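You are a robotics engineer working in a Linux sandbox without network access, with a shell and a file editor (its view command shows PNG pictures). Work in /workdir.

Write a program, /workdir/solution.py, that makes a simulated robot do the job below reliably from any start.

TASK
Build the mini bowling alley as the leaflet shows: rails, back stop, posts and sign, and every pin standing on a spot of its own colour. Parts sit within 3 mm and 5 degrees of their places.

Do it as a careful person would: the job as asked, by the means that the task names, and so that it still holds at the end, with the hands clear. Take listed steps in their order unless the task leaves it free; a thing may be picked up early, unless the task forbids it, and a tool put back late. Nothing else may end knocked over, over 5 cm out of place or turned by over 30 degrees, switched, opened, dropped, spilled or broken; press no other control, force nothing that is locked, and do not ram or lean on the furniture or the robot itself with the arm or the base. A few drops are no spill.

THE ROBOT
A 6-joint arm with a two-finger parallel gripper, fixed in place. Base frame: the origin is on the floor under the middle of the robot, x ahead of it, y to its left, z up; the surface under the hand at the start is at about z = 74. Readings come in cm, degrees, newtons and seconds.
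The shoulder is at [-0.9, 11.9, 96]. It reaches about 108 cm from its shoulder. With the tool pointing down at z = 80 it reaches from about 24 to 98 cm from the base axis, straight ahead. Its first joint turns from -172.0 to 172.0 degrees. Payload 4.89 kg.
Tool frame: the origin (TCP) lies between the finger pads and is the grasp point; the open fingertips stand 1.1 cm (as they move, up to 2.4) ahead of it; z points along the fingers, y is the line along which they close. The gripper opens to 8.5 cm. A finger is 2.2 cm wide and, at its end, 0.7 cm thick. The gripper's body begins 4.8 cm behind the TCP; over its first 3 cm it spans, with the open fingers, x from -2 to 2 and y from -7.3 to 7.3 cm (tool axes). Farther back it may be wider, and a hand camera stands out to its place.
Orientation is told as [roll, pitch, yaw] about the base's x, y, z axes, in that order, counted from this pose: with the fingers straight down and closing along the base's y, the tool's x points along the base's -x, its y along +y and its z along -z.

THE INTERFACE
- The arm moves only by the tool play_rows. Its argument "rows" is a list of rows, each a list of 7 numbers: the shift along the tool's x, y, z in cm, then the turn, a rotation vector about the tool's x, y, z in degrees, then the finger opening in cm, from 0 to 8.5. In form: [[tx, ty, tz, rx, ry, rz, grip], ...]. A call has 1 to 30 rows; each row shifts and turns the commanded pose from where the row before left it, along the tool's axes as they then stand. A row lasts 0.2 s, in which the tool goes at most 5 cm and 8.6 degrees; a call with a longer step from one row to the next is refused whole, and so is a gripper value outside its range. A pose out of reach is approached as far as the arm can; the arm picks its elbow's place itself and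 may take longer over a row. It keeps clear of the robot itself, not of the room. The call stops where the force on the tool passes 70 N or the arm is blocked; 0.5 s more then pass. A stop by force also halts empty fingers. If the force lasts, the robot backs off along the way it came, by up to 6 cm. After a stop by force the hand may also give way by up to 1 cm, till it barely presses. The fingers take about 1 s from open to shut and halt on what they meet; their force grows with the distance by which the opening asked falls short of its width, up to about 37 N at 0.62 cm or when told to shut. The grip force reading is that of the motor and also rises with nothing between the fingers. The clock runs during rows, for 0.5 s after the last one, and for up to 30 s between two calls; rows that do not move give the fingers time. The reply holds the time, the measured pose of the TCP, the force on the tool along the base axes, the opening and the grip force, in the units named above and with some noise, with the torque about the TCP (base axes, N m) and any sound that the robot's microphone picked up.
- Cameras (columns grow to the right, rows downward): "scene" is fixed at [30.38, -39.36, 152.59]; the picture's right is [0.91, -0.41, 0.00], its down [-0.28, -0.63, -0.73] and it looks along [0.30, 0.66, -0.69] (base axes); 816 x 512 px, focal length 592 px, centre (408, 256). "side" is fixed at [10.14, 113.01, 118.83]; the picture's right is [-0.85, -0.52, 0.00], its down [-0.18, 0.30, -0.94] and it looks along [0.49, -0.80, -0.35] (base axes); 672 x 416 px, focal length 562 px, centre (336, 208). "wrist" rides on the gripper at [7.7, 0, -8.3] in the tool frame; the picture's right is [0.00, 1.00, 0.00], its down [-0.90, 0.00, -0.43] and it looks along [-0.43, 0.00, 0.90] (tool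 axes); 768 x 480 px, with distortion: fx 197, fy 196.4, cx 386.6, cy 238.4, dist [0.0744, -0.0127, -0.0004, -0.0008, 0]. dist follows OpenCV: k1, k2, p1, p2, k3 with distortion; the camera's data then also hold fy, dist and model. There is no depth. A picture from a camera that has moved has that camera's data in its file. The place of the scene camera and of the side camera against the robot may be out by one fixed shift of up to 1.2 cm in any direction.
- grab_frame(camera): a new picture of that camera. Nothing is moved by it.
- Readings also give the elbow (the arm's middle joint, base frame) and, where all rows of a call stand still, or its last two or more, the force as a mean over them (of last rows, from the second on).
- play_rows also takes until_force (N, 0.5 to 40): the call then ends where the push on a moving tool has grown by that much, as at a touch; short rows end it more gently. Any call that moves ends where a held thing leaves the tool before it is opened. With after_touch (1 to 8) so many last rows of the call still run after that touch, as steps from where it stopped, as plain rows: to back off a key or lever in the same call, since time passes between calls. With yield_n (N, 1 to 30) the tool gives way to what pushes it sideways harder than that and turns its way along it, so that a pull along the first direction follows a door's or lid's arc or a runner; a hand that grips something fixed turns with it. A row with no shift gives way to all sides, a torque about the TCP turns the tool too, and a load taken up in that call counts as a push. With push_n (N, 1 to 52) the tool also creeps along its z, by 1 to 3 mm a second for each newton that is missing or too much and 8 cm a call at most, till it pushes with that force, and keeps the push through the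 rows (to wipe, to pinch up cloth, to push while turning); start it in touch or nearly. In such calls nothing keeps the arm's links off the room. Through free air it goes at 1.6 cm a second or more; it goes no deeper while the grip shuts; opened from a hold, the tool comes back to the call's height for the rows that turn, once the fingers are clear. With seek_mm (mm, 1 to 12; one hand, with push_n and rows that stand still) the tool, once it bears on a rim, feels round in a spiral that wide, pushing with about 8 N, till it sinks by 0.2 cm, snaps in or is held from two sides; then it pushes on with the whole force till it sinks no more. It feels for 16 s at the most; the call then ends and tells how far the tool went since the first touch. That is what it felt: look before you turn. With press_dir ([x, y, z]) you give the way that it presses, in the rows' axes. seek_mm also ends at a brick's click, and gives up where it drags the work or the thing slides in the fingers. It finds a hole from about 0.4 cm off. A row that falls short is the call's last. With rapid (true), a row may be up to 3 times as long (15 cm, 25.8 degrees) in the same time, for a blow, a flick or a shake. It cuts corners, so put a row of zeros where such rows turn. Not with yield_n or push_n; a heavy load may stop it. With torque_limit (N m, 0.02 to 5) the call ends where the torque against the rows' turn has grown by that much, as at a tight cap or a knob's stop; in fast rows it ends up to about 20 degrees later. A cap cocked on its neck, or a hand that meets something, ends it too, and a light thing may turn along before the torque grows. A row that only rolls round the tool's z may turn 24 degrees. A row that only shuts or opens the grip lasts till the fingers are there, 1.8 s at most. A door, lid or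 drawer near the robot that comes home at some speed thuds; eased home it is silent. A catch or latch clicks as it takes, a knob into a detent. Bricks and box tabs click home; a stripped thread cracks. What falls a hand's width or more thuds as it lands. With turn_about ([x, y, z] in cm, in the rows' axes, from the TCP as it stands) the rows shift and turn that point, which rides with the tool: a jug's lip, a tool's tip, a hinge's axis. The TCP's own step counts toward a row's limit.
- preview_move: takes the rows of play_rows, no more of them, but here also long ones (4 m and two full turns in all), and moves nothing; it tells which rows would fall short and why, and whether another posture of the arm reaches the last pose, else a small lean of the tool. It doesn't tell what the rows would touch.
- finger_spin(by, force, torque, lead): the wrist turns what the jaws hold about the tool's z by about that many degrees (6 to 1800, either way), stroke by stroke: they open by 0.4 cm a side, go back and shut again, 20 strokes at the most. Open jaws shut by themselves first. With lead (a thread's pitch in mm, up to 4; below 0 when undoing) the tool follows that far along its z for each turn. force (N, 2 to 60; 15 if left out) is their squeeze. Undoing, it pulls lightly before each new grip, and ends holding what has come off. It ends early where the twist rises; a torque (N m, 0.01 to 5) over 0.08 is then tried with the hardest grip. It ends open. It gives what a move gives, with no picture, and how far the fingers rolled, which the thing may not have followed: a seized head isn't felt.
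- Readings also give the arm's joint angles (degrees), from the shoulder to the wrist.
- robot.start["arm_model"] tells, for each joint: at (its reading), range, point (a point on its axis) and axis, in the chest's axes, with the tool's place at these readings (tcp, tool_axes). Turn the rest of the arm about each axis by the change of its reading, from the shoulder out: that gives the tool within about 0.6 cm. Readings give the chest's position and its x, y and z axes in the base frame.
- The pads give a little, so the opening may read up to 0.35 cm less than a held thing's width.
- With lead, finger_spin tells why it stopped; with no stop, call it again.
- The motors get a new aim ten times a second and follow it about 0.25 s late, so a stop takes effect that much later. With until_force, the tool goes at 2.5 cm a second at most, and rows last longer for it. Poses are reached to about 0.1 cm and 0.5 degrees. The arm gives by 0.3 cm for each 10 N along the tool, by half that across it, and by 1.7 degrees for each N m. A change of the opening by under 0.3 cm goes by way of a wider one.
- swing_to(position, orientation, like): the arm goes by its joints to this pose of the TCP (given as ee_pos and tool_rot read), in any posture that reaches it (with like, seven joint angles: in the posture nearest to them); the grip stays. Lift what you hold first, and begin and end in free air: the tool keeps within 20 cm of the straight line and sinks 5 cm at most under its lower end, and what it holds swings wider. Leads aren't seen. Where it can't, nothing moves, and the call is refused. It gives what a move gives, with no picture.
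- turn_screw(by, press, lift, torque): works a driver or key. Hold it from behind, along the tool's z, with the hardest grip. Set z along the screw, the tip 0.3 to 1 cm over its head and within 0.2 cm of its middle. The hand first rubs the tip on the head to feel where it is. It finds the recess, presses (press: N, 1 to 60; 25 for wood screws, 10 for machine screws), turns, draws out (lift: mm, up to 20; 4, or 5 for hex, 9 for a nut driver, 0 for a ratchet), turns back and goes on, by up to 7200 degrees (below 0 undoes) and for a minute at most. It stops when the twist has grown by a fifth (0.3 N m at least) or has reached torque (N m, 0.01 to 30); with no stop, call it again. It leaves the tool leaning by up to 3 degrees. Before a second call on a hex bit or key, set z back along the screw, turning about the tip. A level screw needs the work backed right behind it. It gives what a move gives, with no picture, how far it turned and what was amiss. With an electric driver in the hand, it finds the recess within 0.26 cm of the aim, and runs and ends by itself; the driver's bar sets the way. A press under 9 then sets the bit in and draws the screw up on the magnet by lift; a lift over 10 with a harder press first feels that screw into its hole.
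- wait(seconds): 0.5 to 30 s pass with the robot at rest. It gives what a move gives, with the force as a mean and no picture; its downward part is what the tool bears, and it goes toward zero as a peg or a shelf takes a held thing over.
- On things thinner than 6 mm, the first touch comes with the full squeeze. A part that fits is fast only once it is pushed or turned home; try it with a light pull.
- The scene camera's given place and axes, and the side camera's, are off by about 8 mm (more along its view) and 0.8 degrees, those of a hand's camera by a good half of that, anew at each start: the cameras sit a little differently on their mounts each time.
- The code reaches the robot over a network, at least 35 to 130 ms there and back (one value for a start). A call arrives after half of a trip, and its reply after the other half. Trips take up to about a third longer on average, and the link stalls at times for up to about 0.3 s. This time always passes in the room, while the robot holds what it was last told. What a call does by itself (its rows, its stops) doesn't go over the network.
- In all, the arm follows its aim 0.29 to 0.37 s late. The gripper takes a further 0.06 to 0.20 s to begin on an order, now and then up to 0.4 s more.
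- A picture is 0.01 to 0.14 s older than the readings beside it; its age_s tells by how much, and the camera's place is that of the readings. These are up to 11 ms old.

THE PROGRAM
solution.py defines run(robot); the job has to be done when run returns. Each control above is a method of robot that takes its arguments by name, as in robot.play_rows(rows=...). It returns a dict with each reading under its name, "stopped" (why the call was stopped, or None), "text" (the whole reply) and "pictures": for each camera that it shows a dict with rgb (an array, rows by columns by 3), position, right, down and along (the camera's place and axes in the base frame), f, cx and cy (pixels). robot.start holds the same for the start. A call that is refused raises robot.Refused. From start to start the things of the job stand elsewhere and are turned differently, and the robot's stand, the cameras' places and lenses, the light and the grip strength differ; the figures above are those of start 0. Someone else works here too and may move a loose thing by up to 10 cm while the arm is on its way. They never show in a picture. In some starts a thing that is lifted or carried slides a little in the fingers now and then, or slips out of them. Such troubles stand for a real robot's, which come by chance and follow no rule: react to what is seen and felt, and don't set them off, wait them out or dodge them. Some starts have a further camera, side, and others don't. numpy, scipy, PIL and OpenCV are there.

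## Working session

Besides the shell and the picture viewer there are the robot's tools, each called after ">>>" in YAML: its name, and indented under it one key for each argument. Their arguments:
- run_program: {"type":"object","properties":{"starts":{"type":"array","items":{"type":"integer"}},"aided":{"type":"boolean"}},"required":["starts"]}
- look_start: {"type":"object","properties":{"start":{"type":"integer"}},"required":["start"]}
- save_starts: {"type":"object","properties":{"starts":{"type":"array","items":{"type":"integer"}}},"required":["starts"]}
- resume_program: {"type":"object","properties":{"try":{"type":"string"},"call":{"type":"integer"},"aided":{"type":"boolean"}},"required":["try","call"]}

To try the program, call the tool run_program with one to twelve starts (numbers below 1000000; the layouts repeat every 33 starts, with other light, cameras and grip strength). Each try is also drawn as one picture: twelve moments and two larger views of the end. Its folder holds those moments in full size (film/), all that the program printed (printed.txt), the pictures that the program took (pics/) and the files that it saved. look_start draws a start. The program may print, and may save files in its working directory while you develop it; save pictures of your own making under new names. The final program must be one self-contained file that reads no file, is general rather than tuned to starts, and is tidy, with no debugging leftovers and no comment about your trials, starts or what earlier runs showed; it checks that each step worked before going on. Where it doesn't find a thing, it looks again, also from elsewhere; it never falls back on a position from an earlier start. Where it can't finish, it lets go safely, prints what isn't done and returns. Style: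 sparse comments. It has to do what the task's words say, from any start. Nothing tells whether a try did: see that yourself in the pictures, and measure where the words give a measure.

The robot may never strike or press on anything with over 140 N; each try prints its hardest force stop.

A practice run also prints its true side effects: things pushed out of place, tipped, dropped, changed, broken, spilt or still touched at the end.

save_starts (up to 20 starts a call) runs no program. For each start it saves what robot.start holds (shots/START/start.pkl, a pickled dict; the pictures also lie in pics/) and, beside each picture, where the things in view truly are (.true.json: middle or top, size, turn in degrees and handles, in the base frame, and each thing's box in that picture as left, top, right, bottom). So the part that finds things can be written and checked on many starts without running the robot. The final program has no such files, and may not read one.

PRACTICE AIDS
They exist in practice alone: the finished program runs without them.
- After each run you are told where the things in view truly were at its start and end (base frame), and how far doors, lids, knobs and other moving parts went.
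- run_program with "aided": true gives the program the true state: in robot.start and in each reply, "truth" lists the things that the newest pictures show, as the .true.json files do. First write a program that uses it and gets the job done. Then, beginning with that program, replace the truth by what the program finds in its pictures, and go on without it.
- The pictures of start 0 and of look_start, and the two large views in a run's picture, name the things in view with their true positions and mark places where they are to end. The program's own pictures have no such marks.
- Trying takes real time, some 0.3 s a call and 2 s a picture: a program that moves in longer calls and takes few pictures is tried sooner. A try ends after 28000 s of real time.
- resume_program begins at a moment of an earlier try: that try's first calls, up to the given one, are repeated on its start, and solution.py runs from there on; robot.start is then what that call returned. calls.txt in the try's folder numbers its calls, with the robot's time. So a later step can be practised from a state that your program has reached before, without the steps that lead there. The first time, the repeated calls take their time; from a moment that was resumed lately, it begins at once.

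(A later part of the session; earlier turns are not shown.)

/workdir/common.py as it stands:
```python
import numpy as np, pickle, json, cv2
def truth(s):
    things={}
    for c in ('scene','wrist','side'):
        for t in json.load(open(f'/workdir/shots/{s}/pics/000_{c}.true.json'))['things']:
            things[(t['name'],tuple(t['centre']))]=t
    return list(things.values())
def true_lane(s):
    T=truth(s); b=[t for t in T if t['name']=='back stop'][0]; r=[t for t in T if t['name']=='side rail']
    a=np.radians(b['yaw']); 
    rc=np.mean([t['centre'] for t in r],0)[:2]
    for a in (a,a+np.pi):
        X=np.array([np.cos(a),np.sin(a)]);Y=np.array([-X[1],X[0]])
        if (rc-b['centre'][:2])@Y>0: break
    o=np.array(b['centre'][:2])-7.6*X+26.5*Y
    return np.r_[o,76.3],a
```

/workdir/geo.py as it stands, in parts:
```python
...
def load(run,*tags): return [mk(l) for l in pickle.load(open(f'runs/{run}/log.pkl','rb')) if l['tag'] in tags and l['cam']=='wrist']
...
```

```bash
mkdir -p /workdir/p && cd /workdir && cat > p/10_base.py <<'EOF'
"""Builds the mini bowling alley: rails, back stop, posts, sign, then the pins from the rear row to the front.

Lengths are in cm and angles in degrees. The lane's frame lies in the middle of the board's face, with y toward the
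foul line and z up.
"""
import itertools

import cv2
import numpy as np
from scipy.optimize import least_squares
from scipy.spatial.transform import Rotation

X, Y, Z = np.eye(3)
TABLE = 74.0


class Trouble(Exception):
    """A step that could not be done."""


# ---------------------------------------------------------------- geometry

def unit(v):
    v = np.asarray(v, float)
    return v / np.maximum(np.linalg.norm(v, axis=-1, keepdims=True), 1e-9)


def norm(v):
    return np.linalg.norm(v, axis=-1)


def turn(rotvec):
    return Rotation.from_rotvec(np.array(rotvec, float), degrees=True).as_matrix()


def rotvec_of(R):
    return Rotation.from_matrix(R).as_rotvec(degrees=True)


def heading(angle):
    a = np.radians(angle)
    return np.stack([np.cos(a), np.sin(a), np.zeros_like(a)], -1)


def bearing(v):
    return np.degrees(np.arctan2(v[..., 1], v[..., 0]))


def angle_between(a, b):
    return np.degrees(np.arccos(np.clip(unit(a) @ unit(b), -1, 1)))


def wrapped(angle):
    return (angle + 180) % 360 - 180


def axes(z, x):
    """The rotation with this z axis whose x axis is nearest to x."""
    z = unit(z)
    y = unit(np.cross(z, x))
    return np.stack([np.cross(y, z), y, z], -1)


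def swing(a, b):
    """The shortest rotation vector that takes direction a to b."""
    return unit(np.cross(a, b)) * angle_between(a, b)


def grid(*ranges):
    return np.stack(np.meshgrid(*ranges, indexing='ij'), -1)


class Pose:
    def __init__(self, p=(0, 0, 0), R=np.eye(3)):
        self.p, self.R = np.array(p, float), np.array(R, float)
        self.x, self.y, self.z = self.R.T

    def __matmul__(self, other):
        return Pose(self.at(other.p), self.R @ other.R)

    def at(self, local):
        return self.p + np.asarray(local, float) @ self.R.T

    def local(self, world):
        return (np.asarray(world, float) - self.p) @ self.R

    def inverse(self):
        return Pose(-self.p @ self.R, self.R.T)

    def moved(self, shift):
        return Pose(self.p + shift, self.R)

    def varied(self, v):
        return self @ Pose(v[:3], turn(v[3:6]))


# ---------------------------------------------------------------- pictures

class View:
    """A picture with its lens and its place."""

    def __init__(self, picture):
        self.rgb = picture['rgb'].astype(np.float32)
        R = np.array([picture['right'], picture['down'], picture['along']], float).T
        self.pose = Pose(picture['position'], Rotation.from_matrix(R).as_matrix())
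        self.focal = np.array([picture['f'], picture.get('fy', picture['f'])], float)
        self.centre = np.array([picture['cx'], picture['cy']], float)
        self.dist = np.array(picture.get('dist', np.zeros(5)), float)
        self.clear = np.zeros(self.rgb.shape[:2], np.float32)
        self.clear[3:-3, 3:-3] = 1
        self.tool = None
        self._chroma = None

    def pixel(self, points):
        q = self.pose.local(points)
        depth = np.maximum(q[..., 2], 1e-2)
        x, y = q[..., 0] / depth, q[..., 1] / depth
        k1, k2, p1, p2, k3 = self.dist
        r2 = np.minimum(x * x + y * y, 5.0)
        gain = 1 + r2 * (k1 + r2 * (k2 + r2 * k3))
        xy = np.clip(x * y, -5, 5)
        return np.stack([x * gain + 2 * p1 * xy + p2 * (r2 + 2 * np.minimum(x * x, 5)),
                         y * gain + 2 * p2 * xy + p1 * (r2 + 2 * np.minimum(y * y, 5))], -1) * self.focal + self.centre

    def ray(self, pixels):
        pixels = np.asarray(pixels, float)
        K = np.array([[self.focal[0], 0, self.centre[0]], [0, self.focal[1], self.centre[1]], [0, 0, 1]])
        flat = cv2.undistortPointsIter(pixels.reshape(-1, 1, 2), K, self.dist, None, None, (3, 30, 1e-7))
        flat = flat.reshape(pixels.shape)
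        return unit(np.concatenate([flat, np.ones_like(flat[..., :1])], -1)) @ self.pose.R.T

    def sample(self, image, points):
        return sample(image, self.pixel(points))

    def sees(self, points):
        return self.sample(self.clear, points) > 0.99

    @property
    def chroma(self):
        """Log ratios of red and of blue to green, with the colour cast taken out."""
        if self._chroma is None:
            f = np.log(cv2.GaussianBlur(self.rgb, (0, 0), 0.7) + 4)
            c = f[..., [0, 2]] - f[..., [1]]
            pale = (self.clear > 0) & (f[..., 1] > 4.2) & (np.abs(c[..., 0] - c[..., 1] + 0.03) < 0.22) \
                & (np.abs(c).max(-1) < 0.3)
            self._chroma = c - (np.median(c[pale], 0) if pale.sum() > 500 else np.float32(0.07))
        return self._chroma

    def paint(self, colour):
        """How much each pixel has this colour, from 0 to 1."""
        u, v = self.chroma[..., 0], self.chroma[..., 1]
        if colour == 'red':
            strength = u - np.abs(v)
        elif colour == 'yellow':
            strength = -v - 1.6 * np.abs(u - 0.1)
        elif colour == 'green':
            strength = 1.5 * np.minimum(-u, -v)
        elif colour == 'blue':
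            strength = 1.5 * np.minimum(-u, v)
        elif colour == 'teal':
            strength = -u - 2 * np.abs(v)
        else:
            strength = 2.5 * np.minimum(u, -v) - 2.5 * np.maximum(np.abs(u + v) - 0.35, 0)
        return np.clip((strength - 0.25) / 0.3, 0, 1)


def sample(image, pixels):
    flat = np.clip(pixels, -1e4, 1e4).reshape(-1, 2).astype(np.float32)
    padded = np.zeros((-(-len(flat) // 1024) * 1024, 2), np.float32)
    padded[:len(flat)] = flat
    values = cv2.remap(image, padded.reshape(-1, 1024, 2), None, cv2.INTER_LINEAR)
    return values.reshape(-1, *image.shape[2:])[:len(flat)].reshape(pixels.shape[:-1] + image.shape[2:])


def disc(radius):
    r = int(np.ceil(radius))
    return (norm(grid(np.arange(-r, r + 1), np.arange(-r, r + 1))) <= radius).astype(np.float32)


def shifted(image, by):
    """The image as seen from cells that lie `by` farther on."""
    return cv2.warpAffine(image, np.float32([[1, 0, -by[1]], [0, 1, -by[0]]]), image.shape[1::-1])


def peak(scores):
    return np.unravel_index(np.argmax(scores), scores.shape)


def meet(origins, rays):
    """The point nearest to these rays, and its distance from each."""
    across = np.eye(3) - rays[:, :, None] * rays[:, None, :]
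    point = np.linalg.lstsq(across.sum(0), np.einsum('nij,nj->i', across, origins), rcond=None)[0]
    return point, norm(np.cross(point - origins, rays))


def find_circle(view, centre, radius, span):
    """The middle of a level disc near `centre`, at the same height, or None."""
    ring = heading(np.arange(0, 360, 7.5))
    radii = np.linspace(radius - span, radius + span, 31)
    design = np.c_[ring[:, :2], np.ones(len(ring))]
    centre = np.array(centre, float)
    for _ in range(3):
        points = centre + ring[:, None] * radii[:, None]
        if not view.sees(points).all():
            return None
        colours = view.sample(view.rgb, points)
        inner, outer = np.median(colours[:, :4].mean(1), 0), colours[:, -4:].mean(1, keepdims=True)
        contrast = norm(inner - outer)
        inside = np.clip(((colours - outer) * (inner - outer)).sum(-1) / (contrast ** 2 + 1), -0.1, 1.1)
        edge = radii[0] + (inside.sum(1) - 0.5) * (radii[1] - radii[0])
        weight = usable = (contrast[:, 0] > 18).astype(float)
        for _ in range(5):
            fit = np.linalg.lstsq(design * weight[:, None], edge * weight, rcond=None)[0]
            miss = np.abs(design @ fit - edge)
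            weight = usable / np.sqrt(1 + (miss / 0.03) ** 2)
        centre[:2] += fit[:2]
    return centre if np.mean(usable * (miss < 0.07)) > 0.7 and abs(fit[2] - radius) < 0.1 else None
EOF
cat > p/20_arm.py <<'EOF'


# ---------------------------------------------------------------- the arm

def fingertip(opening):
    """How far the fingertips stand ahead of the TCP."""
    return np.interp(opening, [0, 2, 4, 6, 7.5, 8.5], [2.4, 2.4, 2.25, 1.9, 1.5, 1.1])


def hand_balls(opening):
    """The hand as balls (x, y, z, radius) in the tool's frame; the fingers come first."""
    half, tip = opening / 2, fingertip(opening)
    balls = []
    for side in (-1, 1):
        balls += [(x, side * (half + 0.35), tip - 0.35, 0.35) for x in (-0.75, 0, 0.75)]
        balls += [(x, side * (half + 0.55), tip - z, 0.55) for x in (-0.6, 0.6) for z in (1.1, 1.9, 2.7, 3.5)]
    for side in (-1, 1):
        balls += [(x, side * (half + 1.9), tip - z, 1.15) for x in (-0.6, 0.6) for z in (4.6, 5.9)]
        balls += [(x, side * y, z, 1.5) for x in (-0.5, 0.5) for y in (2.6, 4.8 + half / 4) for z in (-6.0, -7.8)]
    balls += [(0, y, -6.8, 2.0) for y in (-1.5, 1.5)]
    balls += [(0, 0, z, 4.2) for z in (-11, -14, -17, -20)]
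    balls += [(x, y, -8.6, 1.9) for x in (5.2, 7.8) for y in (-1.2, 1.2)]
    balls += [(-4.3, y, -8.4, 1.8) for y in (-1, 1)]
    return np.array(balls, float)


class Kinematics:
    """Closed-form reach of the six-joint arm, with its sizes taken from the arm's model."""

    def __init__(self, start):
        model = start['arm_model']
        chest = Pose(start['chest position'], np.array(start['chest axes']).T)
        base, shoulder, _, elbow, wrist, _, flange = chest.at(model['point'])
        side, down = np.array(model['axis'])[[1, 6]] @ chest.R.T
        tcp = chest.at(model['tcp'])
        self.base = np.r_[base[:2], shoulder[2]]
        self.length = (tcp - wrist) @ down
        centre = tcp - self.length * down
        self.lateral = (centre - base) @ side
        self.link = norm(np.cross(centre - wrist, side))
        upper, lower = norm(np.cross(elbow - shoulder, side)), norm(np.cross(wrist - elbow, side))
        self.span = 25.0, upper + lower - 1.0
        self.roll_zero = 0.0
        self.roll_zero = model['at'][6] - self.solve(tcp, chest.R @ np.array(model['tool_axes']).T)[2]
        self.roll_limit = model['range'][6][1] - 4

    def solve(self, p, R):
        """Reach to spare, the first and the last joint's angles, and the two wrist housings' places."""
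        z, y = R[..., 2], R[..., 1]
        centre = p - self.length * z
        out = centre - self.base
        first = bearing(out) - np.degrees(np.arcsin(np.minimum(self.lateral / norm(out[..., :2]), 1)))
        side = heading(first + 90)
        link = unit(np.cross(z, side))
        housing = centre - self.link * link
        stretch = norm(np.cross(housing - self.base, side))
        spare = np.minimum(self.span[1] - stretch, stretch - self.span[0])
        spare = np.minimum(spare, 40 * (0.88 - np.abs((z * side).sum(-1))))
        roll = np.degrees(np.arctan2(-(y * link).sum(-1), (y * np.cross(link, z)).sum(-1)))
        return spare, first, wrapped(roll + self.roll_zero), np.stack([centre, housing, housing - 9 * side], -2)

    def spare(self, p, R):
        spare, _, roll, _ = self.solve(p, R)
        return np.minimum(spare, (self.roll_limit - np.abs(roll)) / 2)

    def between(self, a, b, count):
        """Poses from a to b, turning the way that keeps the last joint within its range."""
        lean = swing(a.z, b.z)
        twist = rotvec_of((turn(lean) @ a.R).T @ b.R)[2]
        (_, first_a, roll_a, _), (_, first_b, roll_b, _) = self.solve(a.p, a.R), self.solve(b.p, b.R)
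        twist += 360 * np.round((roll_b - roll_a - wrapped(first_b - first_a) - twist) / 360)
        t = np.linspace(0, 1, count + 1)[1:, None]
        return a.p + t * (b.p - a.p), turn(t * lean) @ a.R @ turn(t * twist * Z), norm(lean) + abs(twist)


class Arm:
    def __init__(self, robot):
        self.robot = robot
        self.kin = Kinematics(robot.start)
        self.read(robot.start)
        self.aim, self.grip = self.pose, min(self.opening, 8.5)
        self.mount = self.pose.inverse() @ View(robot.start['pictures']['wrist']).pose

    def read(self, reply):
        R = Rotation.from_euler('xyz', reply['tool_rot'], degrees=True).as_matrix() @ np.diag([-1.0, 1.0, -1.0])
        self.pose = Pose(reply['ee_pos'], R)
        self.opening, self.force = reply['opening'], np.array(reply['ft_force'])
        self.stopped = reply.get('stopped')

    def play(self, rows, **options):
        rows = [[*map(float, row), float(self.grip)] for row in rows]
        self.read(self.robot.play_rows(rows=rows, **options))

    def move(self, *goals, step=3.0, force=None):
        """Goes straight through these poses. Returns False where a touch or a stop ended the move."""
        rows, at = [], self.aim
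        for goal in goals:
            sweep = self.kin.between(at, goal, 1)[2]
            count = int(max(norm(goal.p - at.p) / step, sweep / min(7.0, 4 * step))) + 1
            for p, R in zip(*self.kin.between(at, goal, count)[:2]):
                rows.append((np.r_[at.local(p), rotvec_of(at.R.T @ R)], Pose(p, R)))
                at = rows[-1][1]
        for i in range(0, len(rows), 30):
            part = rows[i:i + 30]
            self.play([row for row, _ in part], **({'until_force': force} if force else {}))
            if self.stopped:
                self.aim = self.stop_place([self.aim] + [pose for _, pose in part]) if force else self.pose
                return False
            self.aim = part[-1][1]
        if not force:
            self.settle_aim()
        return True

    def stop_place(self, way):
        places = []
        for a, b in zip(way, way[1:]):
            along = unit(b.p - a.p)
            places.append(a.moved(along * np.clip((self.pose.p - a.p) @ along, -0.5, norm(b.p - a.p))))
        return min(places, key=lambda place: norm(place.p - self.pose.p))

    def settle_aim(self):
        """Draws the pose taken for commanded toward the measured one, which scatters about it."""
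        off = np.r_[self.aim.local(self.pose.p), rotvec_of(self.aim.R.T @ self.pose.R)]
        far = norm(off[:3]) > 0.45 or norm(off[3:]) > 1.0
        self.aim = self.aim.varied(off * (1.0 if far else 0.25))

    def hand(self, opening):
        self.grip = opening
        self.play(np.zeros((1, 6)))

    def picture(self):
        view = View(self.robot.grab_frame(camera='wrist')['pictures']['wrist'])
        view.tool, view.pose = self.pose, self.pose @ self.mount
        half, tip = self.opening / 2, fingertip(self.opening)
        for side in (-1, 1):
            finger = [(x, side * (half + y), z) for x in (-1.4, 1.4) for y in (-0.3, 1.4) for z in (tip + 0.3, -2)]
            links = [(2.0, side * y, z) for y in (0, half + 3.6) for z in (tip - 3.3, tip - 5)]
            links += [(x, side * y, -6) for x in (-1, 2.4) for y in (0, 8)]
            for corners in (finger, links):
                outline = cv2.convexHull(view.pixel(self.pose.at(corners)).astype(np.int32))
                cv2.fillConvexPoly(view.clear, outline, 0)
        return view
EOF
cat > p/30_lane.py <<'EOF'


# ---------------------------------------------------------------- the lane

ROWS = ('blue', 'green', 'yellow', 'red')
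SPOTS = np.array([(4.5 * (i - (3 - row) / 2), -12.88 + 3.897 * row, 0) for row in range(4) for i in range(4 - row)])
SPOT_COLOURS = [ROWS[row] for row in range(4) for _ in range(4 - row)]
SPOT_RADIUS = 1.65
LANE_RISE = 2.3


def search_lane(view, middle, reach, cell):
    """The best match of the spots' pattern in a picture, as (score from 0 to 1, the lane's pose)."""
    steps = np.arange(-reach, reach, cell)
    points = grid(middle[0] + steps, middle[1] + steps, [middle[2]])[:, :, 0]
    pixels = view.pixel(points)
    inner = disc(1.2 / cell)
    outer = disc(2.7 / cell)
    gap = disc(2.0 / cell)
    outer -= np.pad(gap, (len(outer) - len(gap)) // 2)
    maps = {}
    for colour in ROWS:
        paint = sample(view.paint(colour) * view.clear, pixels)
        maps[colour] = np.maximum(cv2.filter2D(paint, -1, inner / inner.sum() ) - 1.5 * cv2.filter2D(paint, -1, outer / outer.sum()), 0)
    hub, best = SPOTS.mean(0), (0.0, None)
    for angle in np.arange(0, 360, 8 * cell):
        R = turn(angle * Z)
        score = sum(shifted(maps[colour], R @ (spot - hub) / cell) for spot, colour in zip(SPOTS, SPOT_COLOURS))
        if score.max() / len(SPOTS) > best[0]:
            best = score.max() / len(SPOTS), Pose(points[peak(score)] - R @ hub, R)
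    return best


def spot_pixels(view, lane):
    """The indices and the pixels of the spots that show whole."""
    found = [(i, find_circle(view, spot, SPOT_RADIUS, 0.5)) for i, spot in enumerate(lane.at(SPOTS))]
    found = [(i, centre) for i, centre in found if centre is not None
             and view.sample(view.paint(SPOT_COLOURS[i]), centre) > 0.5]
    return [i for i, _ in found], view.pixel(np.reshape([centre for _, centre in found], (-1, 3)))


def calibrate(views, lanes, mount):
    """Fits the camera's place on the hand and the lane's pose to the spots in several views."""
    lane = lanes[0]
    for _ in range(2):
        seen = [spot_pixels(view, guess) for view, guess in zip(views, lanes)]

        def misses(v):
            spots = lane.varied(np.r_[v[6:9], 0, 0, v[9]]).at(SPOTS)
            for view in views:
                view.pose = view.tool @ mount.varied(v[:6])
            return np.concatenate([(view.pixel(spots[which]) - pixels).ravel()
                                   for view, (which, pixels) in zip(views, seen)] + [0.1 * v[:6]])

        fit = least_squares(misses, np.zeros(10), loss='soft_l1', f_scale=0.3)
        error = np.sqrt(np.mean(misses(fit.x) ** 2))
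        mount, lane = mount.varied(fit.x[:6]), lane.varied(np.r_[fit.x[6:9], 0, 0, fit.x[9]])
        lanes = [lane] * len(views)
    good = sum(len(which) >= 6 for which, _ in seen) >= 4 and error < 0.6
    return (mount, lane) if good else None
EOF
cat > build.py <<'EOF'
import glob,sys
dev=len(sys.argv)>1
parts=sorted(glob.glob('/workdir/p/[0-9]*.py'))
src=''.join(open(f).read() for f in parts)
open('/workdir/core.py','w').write(src)
if dev: src+=''.join('\n\n'+open(f'/workdir/dev/{n}.py').read() for n in sys.argv[1:])
open('/workdir/solution.py','w').write(src)
print(len(src.splitlines()),'lines', 'DEV' if dev else 'FINAL')
EOF
mkdir -p dev; python build.py x 2>/dev/null; cat > t1.py <<'EOF'
from core import *
from common import *
import time
np.set_printoptions(suppress=True,precision=2,linewidth=200)
for s in range(33):
    st=pickle.load(open(f'shots/{s}/start.pkl','rb')); o,a=true_lane(s); t=time.time()
    out=[]
    for c in('scene','side','wrist'):
        sc,l=search_lane(View(st['pictures'][c]),[30,0,76.3],90,0.6)
        out.append('%.2f %s %5.0f'%(sc,np.round((l.at(SPOTS.mean(0))-Pose(o,turn(np.degrees(a)*Z)).at(SPOTS.mean(0)))[:2],1),wrapped(bearing(l.x)-np.degrees(a))) if l else '-')
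    k=Kinematics(st); R=Rotation.from_euler('xyz',st['tool_rot'],degrees=True).as_matrix()@np.diag([-1.,1,-1])
    print(s,' | '.join(out),'%.1fs'%(time.time()-t),np.round(k.solve(np.array(st['ee_pos']),R)[:3],1),st['joint angles'][0],st['joint angles'][6])
print(vars(k))
EOF
python t1.py
```

```text
0 0.94 [ 0.8 -0.8]     0 | 0.80 [-2.2  0.4]     0 | 0.69 [-0.4 -0.2]     0 4.4s [15.9 30.1 30.2] 30.1 30.1
1 0.90 [-1.6 -1.8]     0 | 0.78 [-0.4  0.6]     0 | 0.93 [ 0.8 -0. ]     0 4.0s [20.3 14.3 14.2] 14.3 14.3
2 0.90 [ 0.8 -0.2]     0 | 0.88 [-0.4  1. ]     0 | 0.85 [0.2 1. ]     0 3.3s [ 25.1 -18.2 -18.3] -18.2 -18.2
3 0.82 [-1.  2.]     0 | 0.93 [-0.4 -1. ]     0 | 0.88 [-0.4  0.2]     0 3.6s [21.5 48.9 48.8] 48.9 48.9
4 0.84 [ 0.3 -0.8]    -2 | 0.70 [-3.3  1. ]    -2 | 0.89 [ 0.3 -0.2]    -2 3.5s [19.2 11.8 11.7] 11.8 11.8
5 0.83 [-0.1  0.4]     2 | 0.58 [-1.9  1. ]     2 | 0.93 [0.5 0.4]     2 3.5s [ 24.8 -58.8 -58.8] -58.8 -58.8
6 0.87 [0.2 1.2]     0 | 0.49 [-0.4 -4.2]     0 | 0.84 [-0.4 -0. ]     0 4.0s [ 17.5 -29.  -29.2] -29.1 -29.2
7 0.86 [-1.6  1.6]     0 | 0.64 [-1.6  2.2]     0 | 0.76 [-0.4 -0.2]     0 3.6s [ 15.6 -23.1 -23.2] -23.1 -23.2
8 0.88 [-0.4  0.4]     0 | 0.83 [ 0.2 -0.2]     0 | 0.86 [ 0.2 -0.2]     0 3.0s [ 27. -19. -19.] -19.0 -19.0
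9 0.84 [-2.2 -1. ]     0 | 0.69 [0.2 0.2]     0 | 0.90 [ 0.2 -1. ]     0 3.8s [26.9 23.2 23.2] 23.2 23.2
10 0.89 [-0.4 -0.6]     0 | 0.56 [-1. -0.]     0 | 0.83 [ 0.2 -0.6]     0 3.8s [24.2 12.4 12.4] 12.4 12.4
11 0.81 [-1.9 -0.2]    -3 | 0.81 [-2.5 -0.8]     2 | 0.23 [31.1 33.4]   175 3.7s [23.1 -2.5 -2.5] -2.5 -2.4
12 0.90 [0.2 0.6]     0 | 0.83 [0.8 0.6]     0 | 0.90 [-0.4 -0. ]     0 3.9s [ 25.5 -11.4 -11.5] -11.4 -11.5
13 0.87 [1.  0.3]     2 | 0.76 [0.4 0.9]     2 | 0.88 [-0.2  0.9]     2 2.9s [ 22.  -71.3 -71.3] -71.3 -71.3
14 0.64 [0.4 1.4]     0 | 0.76 [-2.  -1.6]     0 | 0.52 [ 0.4 -0.4]     0 3.0s [ 15.9 -21.  -21.1] -21.0 -21.1
15 0.89 [-1.6 -1.6]     0 | 0.79 [-1.  2.]     0 | 0.30 [-4.6 -1. ]    -5 3.9s [17.2 32.5 32.5] 32.5 32.5
16 0.82 [0.2 3.8]     0 | 0.81 [ 0.8 -0.4]     0 | 0.84 [-0.4 -0.4]     0 4.0s [22.9 -4.4 -4.4] -4.4 -4.4
17 0.92 [-0.4  1.8]     0 | 0.55 [-4.   4.2]     0 | 0.86 [0.2 0.6]     0 3.5s [23.7 54.1 54.1] 54.1 54.1
18 0.90 [-0.6 -2. ]     0 | 0.77 [0.6 1. ]     0 | 0.60 [-1.2 -0.2]     0 3.8s [ 25.3 -66.9 -67.1] -67.0 -67.1
19 0.85 [-0.4  2.6]     0 | 0.83 [-1.6 -1.6]     0 | 0.92 [-0.4 -0.4]     0 3.2s [25.5  9.1  9.1] 9.1 9.1
20 0.87 [-0.   0.8]     0 | 0.38 [ 1.2 -1. ]     0 | 0.84 [-0.  -0.4]     0 3.5s [23.1 46.5 46.5] 46.5 46.5
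21 0.85 [-0.6 -0.2]     0 | 0.57 [-0.6 -1.4]     0 | 0.57 [ 0.6 -0.2]     0 3.8s [17.1 29.  28.9] 28.9 28.9
22 0.92 [-0.   0.8]     0 | 0.89 [-0.  -0.4]     0 | 0.88 [-0.  -0.4]     0 3.8s [27.7 -8.9 -8.8] -8.9 -8.9
23 0.85 [-0.1  1. ]     2 | 0.81 [-0.1  0.4]    -3 | 0.80 [ 0.5 -0.8]     2 3.8s [ 25.3 -89.5 -89.5] -89.5 -89.5
24 0.84 [ 0.8 -0.8]     0 | 0.83 [-1. -2.]     0 | 0.90 [ 0.2 -0.2]     0 3.7s [ 26.  -23.5 -23.5] -23.5 -23.5
25 0.87 [-2.   1.2]     0 | 0.62 [-0.2 -0.6]     0 | 0.62 [-0.8 -0. ]     0 3.3s [ 19.1 -27.2 -27.2] -27.2 -27.2
26 0.90 [-1.6  1.8]     0 | 0.65 [-1.6  3.6]     0 | 0.45 [ 0.2 -1.2]     0 3.9s [25.4 59.9 59.9] 59.9 59.9
27 0.92 [-1.  -0.6]     0 | 0.68 [-2.8 -2.4]     0 | 0.88 [ 0.2 -0. ]     0 3.8s [27.7 -9.2 -9.1] -9.2 -9.2
28 0.86 [-1.2  1.8]     0 | 0.38 [ 1.2 -0. ]     0 | 0.89 [-0. -0.]     0 3.8s [24.8  1.9  2. ] 2.0 1.9
29 0.91 [ 1.4 -0.4]     0 | 0.53 [-0.4 -1. ]     0 | 0.89 [-0.4  0.8]     0 3.4s [24.9 41.1 41.1] 41.1 41.1
30 0.85 [-0.   0.2]     0 | 0.66 [-0.6  0.2]     0 | 0.91 [0.6 0.2]     0 3.2s [25.  -8.1 -8.2] -8.1 -8.2
31 0.92 [ 1.4 -2.8]     0 | 0.57 [-1.   0.2]     0 | 0.89 [0.2 0.2]     0 3.4s [ 23.6 -10.9 -11. ] -11.0 -11.0
32 0.87 [0.8 1.2]     0 | 0.69 [-1.   2.4]     0 | 0.67 [0.2 0.6]     0 3.6s [19.2 25.3 25.3] 25.3 25.2
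{'base': array([ 5.98,  0.01, 96.01]), 'length': np.float64(24.220272000043533), 'lateral': np.float64(13.398262629574454), 'link': np.float64(10.003244200131371), 'span': (25.0, np.float64(80.697850928537)), 'roll_zero': np.float64(50.4981439986646), 'roll_limit': 171.0}
```

```bash
cd /workdir && sed -i 's/np.arctan2(-(y \* link).sum(-1)/np.arctan2((y * link).sum(-1)/' p/20_arm.py && sed -i 's/inner \/ inner.sum() ) - 1.5/inner \/ inner.sum()) - 1.5/' p/30_lane.py && cat > dev/log.py <<'EOF'
import pickle as _pickle, time as _time
np.set_printoptions(suppress=True, precision=2, linewidth=220)
LOG = []
_picture = Arm.picture
def _logged_picture(self):
    grab = self.robot.grab_frame
    box = {}
    class Proxy:
        def grab_frame(s, camera):
            box['rep'] = grab(camera=camera); return box['rep']
    robot, self.robot = self.robot, Proxy()
    try: view = _picture(self)
    finally: self.robot = robot
    pic = dict(box['rep']['pictures']['wrist']); pic['rgb'] = cv2.imencode('.png', pic['rgb'])[1]
    LOG.append(dict(pic=pic, tool=(self.pose.p, self.pose.R), opening=self.opening, mount=(self.mount.p, self.mount.R), truth=box['rep'].get('truth'), tag=TAG[0]))
    view.index = len(LOG) - 1
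    return view
TAG = ['']
Arm.picture = _logged_picture
def dump(**extra): _pickle.dump(dict(views=LOG, **extra), open('log.pkl', 'wb'))
EOF
cat > dev/survey.py <<'EOF'
def eye_pose(arm, eye, facings, lean=0.0):
    for pull in np.arange(0, 30, 2.0):
        best = None
        for f in facings:
            R = turn(lean * np.cross(f, Z)) @ axes(-Z, -f)
            inward = unit((arm.kin.base - eye) * [1, 1, 0])
            pose = Pose(eye + pull * inward - R @ arm.mount.p, R)
            if arm.kin.spare(pose.p, R) > 0:
                cost = arm.kin.between(arm.aim, pose, 1)[2]
                if best is None or cost < best[0]: best = cost, pose
        if best: return best[1]

def run(robot):
    arm = Arm(robot); t0 = _time.time()
    sc, lane = max((search_lane(View(p), [30, 0, TABLE + LANE_RISE], 90, 0.6) for p in robot.start['pictures'].values()), key=lambda r: r[0])
    hub = lane.at(SPOTS.mean(0)); views = []; lanes = []
    TAG[0] = 'cal'
    out = bearing(hub - arm.kin.base)
    for a, back, h, lean in [(0, 0, 24, 0), (-85, 7, 21, 22), (-85, -5, 21, -18), (0, 7, 21, 22), (85, 0, 19, 0), (85, 7, 21, 22), (85, -5, 21, -18)]:
        f = heading(out + a)
        pose = eye_pose(arm, hub + h * Z - back * f, [f], lean)
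        arm.move(pose); v = arm.picture(); s, l = search_lane(v, hub, 16, 0.25)
        print(a, s, l.p, bearing(l.x), arm.stopped); views.append(v); lanes.append(l); hub = l.at(SPOTS.mean(0))
    m0 = arm.mount
    arm.mount, lane = calibrate(views, lanes, arm.mount)
    print('lane', lane.p, bearing(lane.x), 'mount', m0.local(arm.mount.p), rotvec_of(m0.R.T @ arm.mount.R), _time.time() - t0)
    TAG[0] = 'survey'
    arm.move(arm.aim.moved((96 - arm.aim.p[2]) * Z))
    for i, y in enumerate(np.arange(-45, 46, 15)):
        for x in (-8, 4, 16)[::1 if i % 2 else -1]:
            arm.move(eye_pose(arm, lane.at([x, y, 28]), [lane.y, -lane.y] if y < -20 else [-lane.y, lane.y] if False else [lane.y]) if y < 20 else eye_pose(arm, lane.at([x, y, 28]), [lane.y, -lane.y]))
            arm.picture()
    print('done', _time.time() - t0)
    dump(lane=(lane.p, lane.R), mount=(arm.mount.p, arm.mount.R))
EOF
python build.py log survey && python t1.py | tail -2
```

```text
477 lines DEV
32 0.87 [0.8 1.2]     0 | 0.69 [-1.   2.4]     0 | 0.67 [0.2 0.6]     0 2.9s [19.2 25.3 25.2] 25.3 25.2
{'base': array([ 5.98,  0.01, 96.01]), 'length': np.float64(24.220272000043533), 'lateral': np.float64(13.398262629574454), 'link': np.float64(10.003244200131371), 'span': (25.0, np.float64(80.697850928537)), 'roll_zero': np.float64(0.0018560013353976501), 'roll_limit': 171.0}
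```

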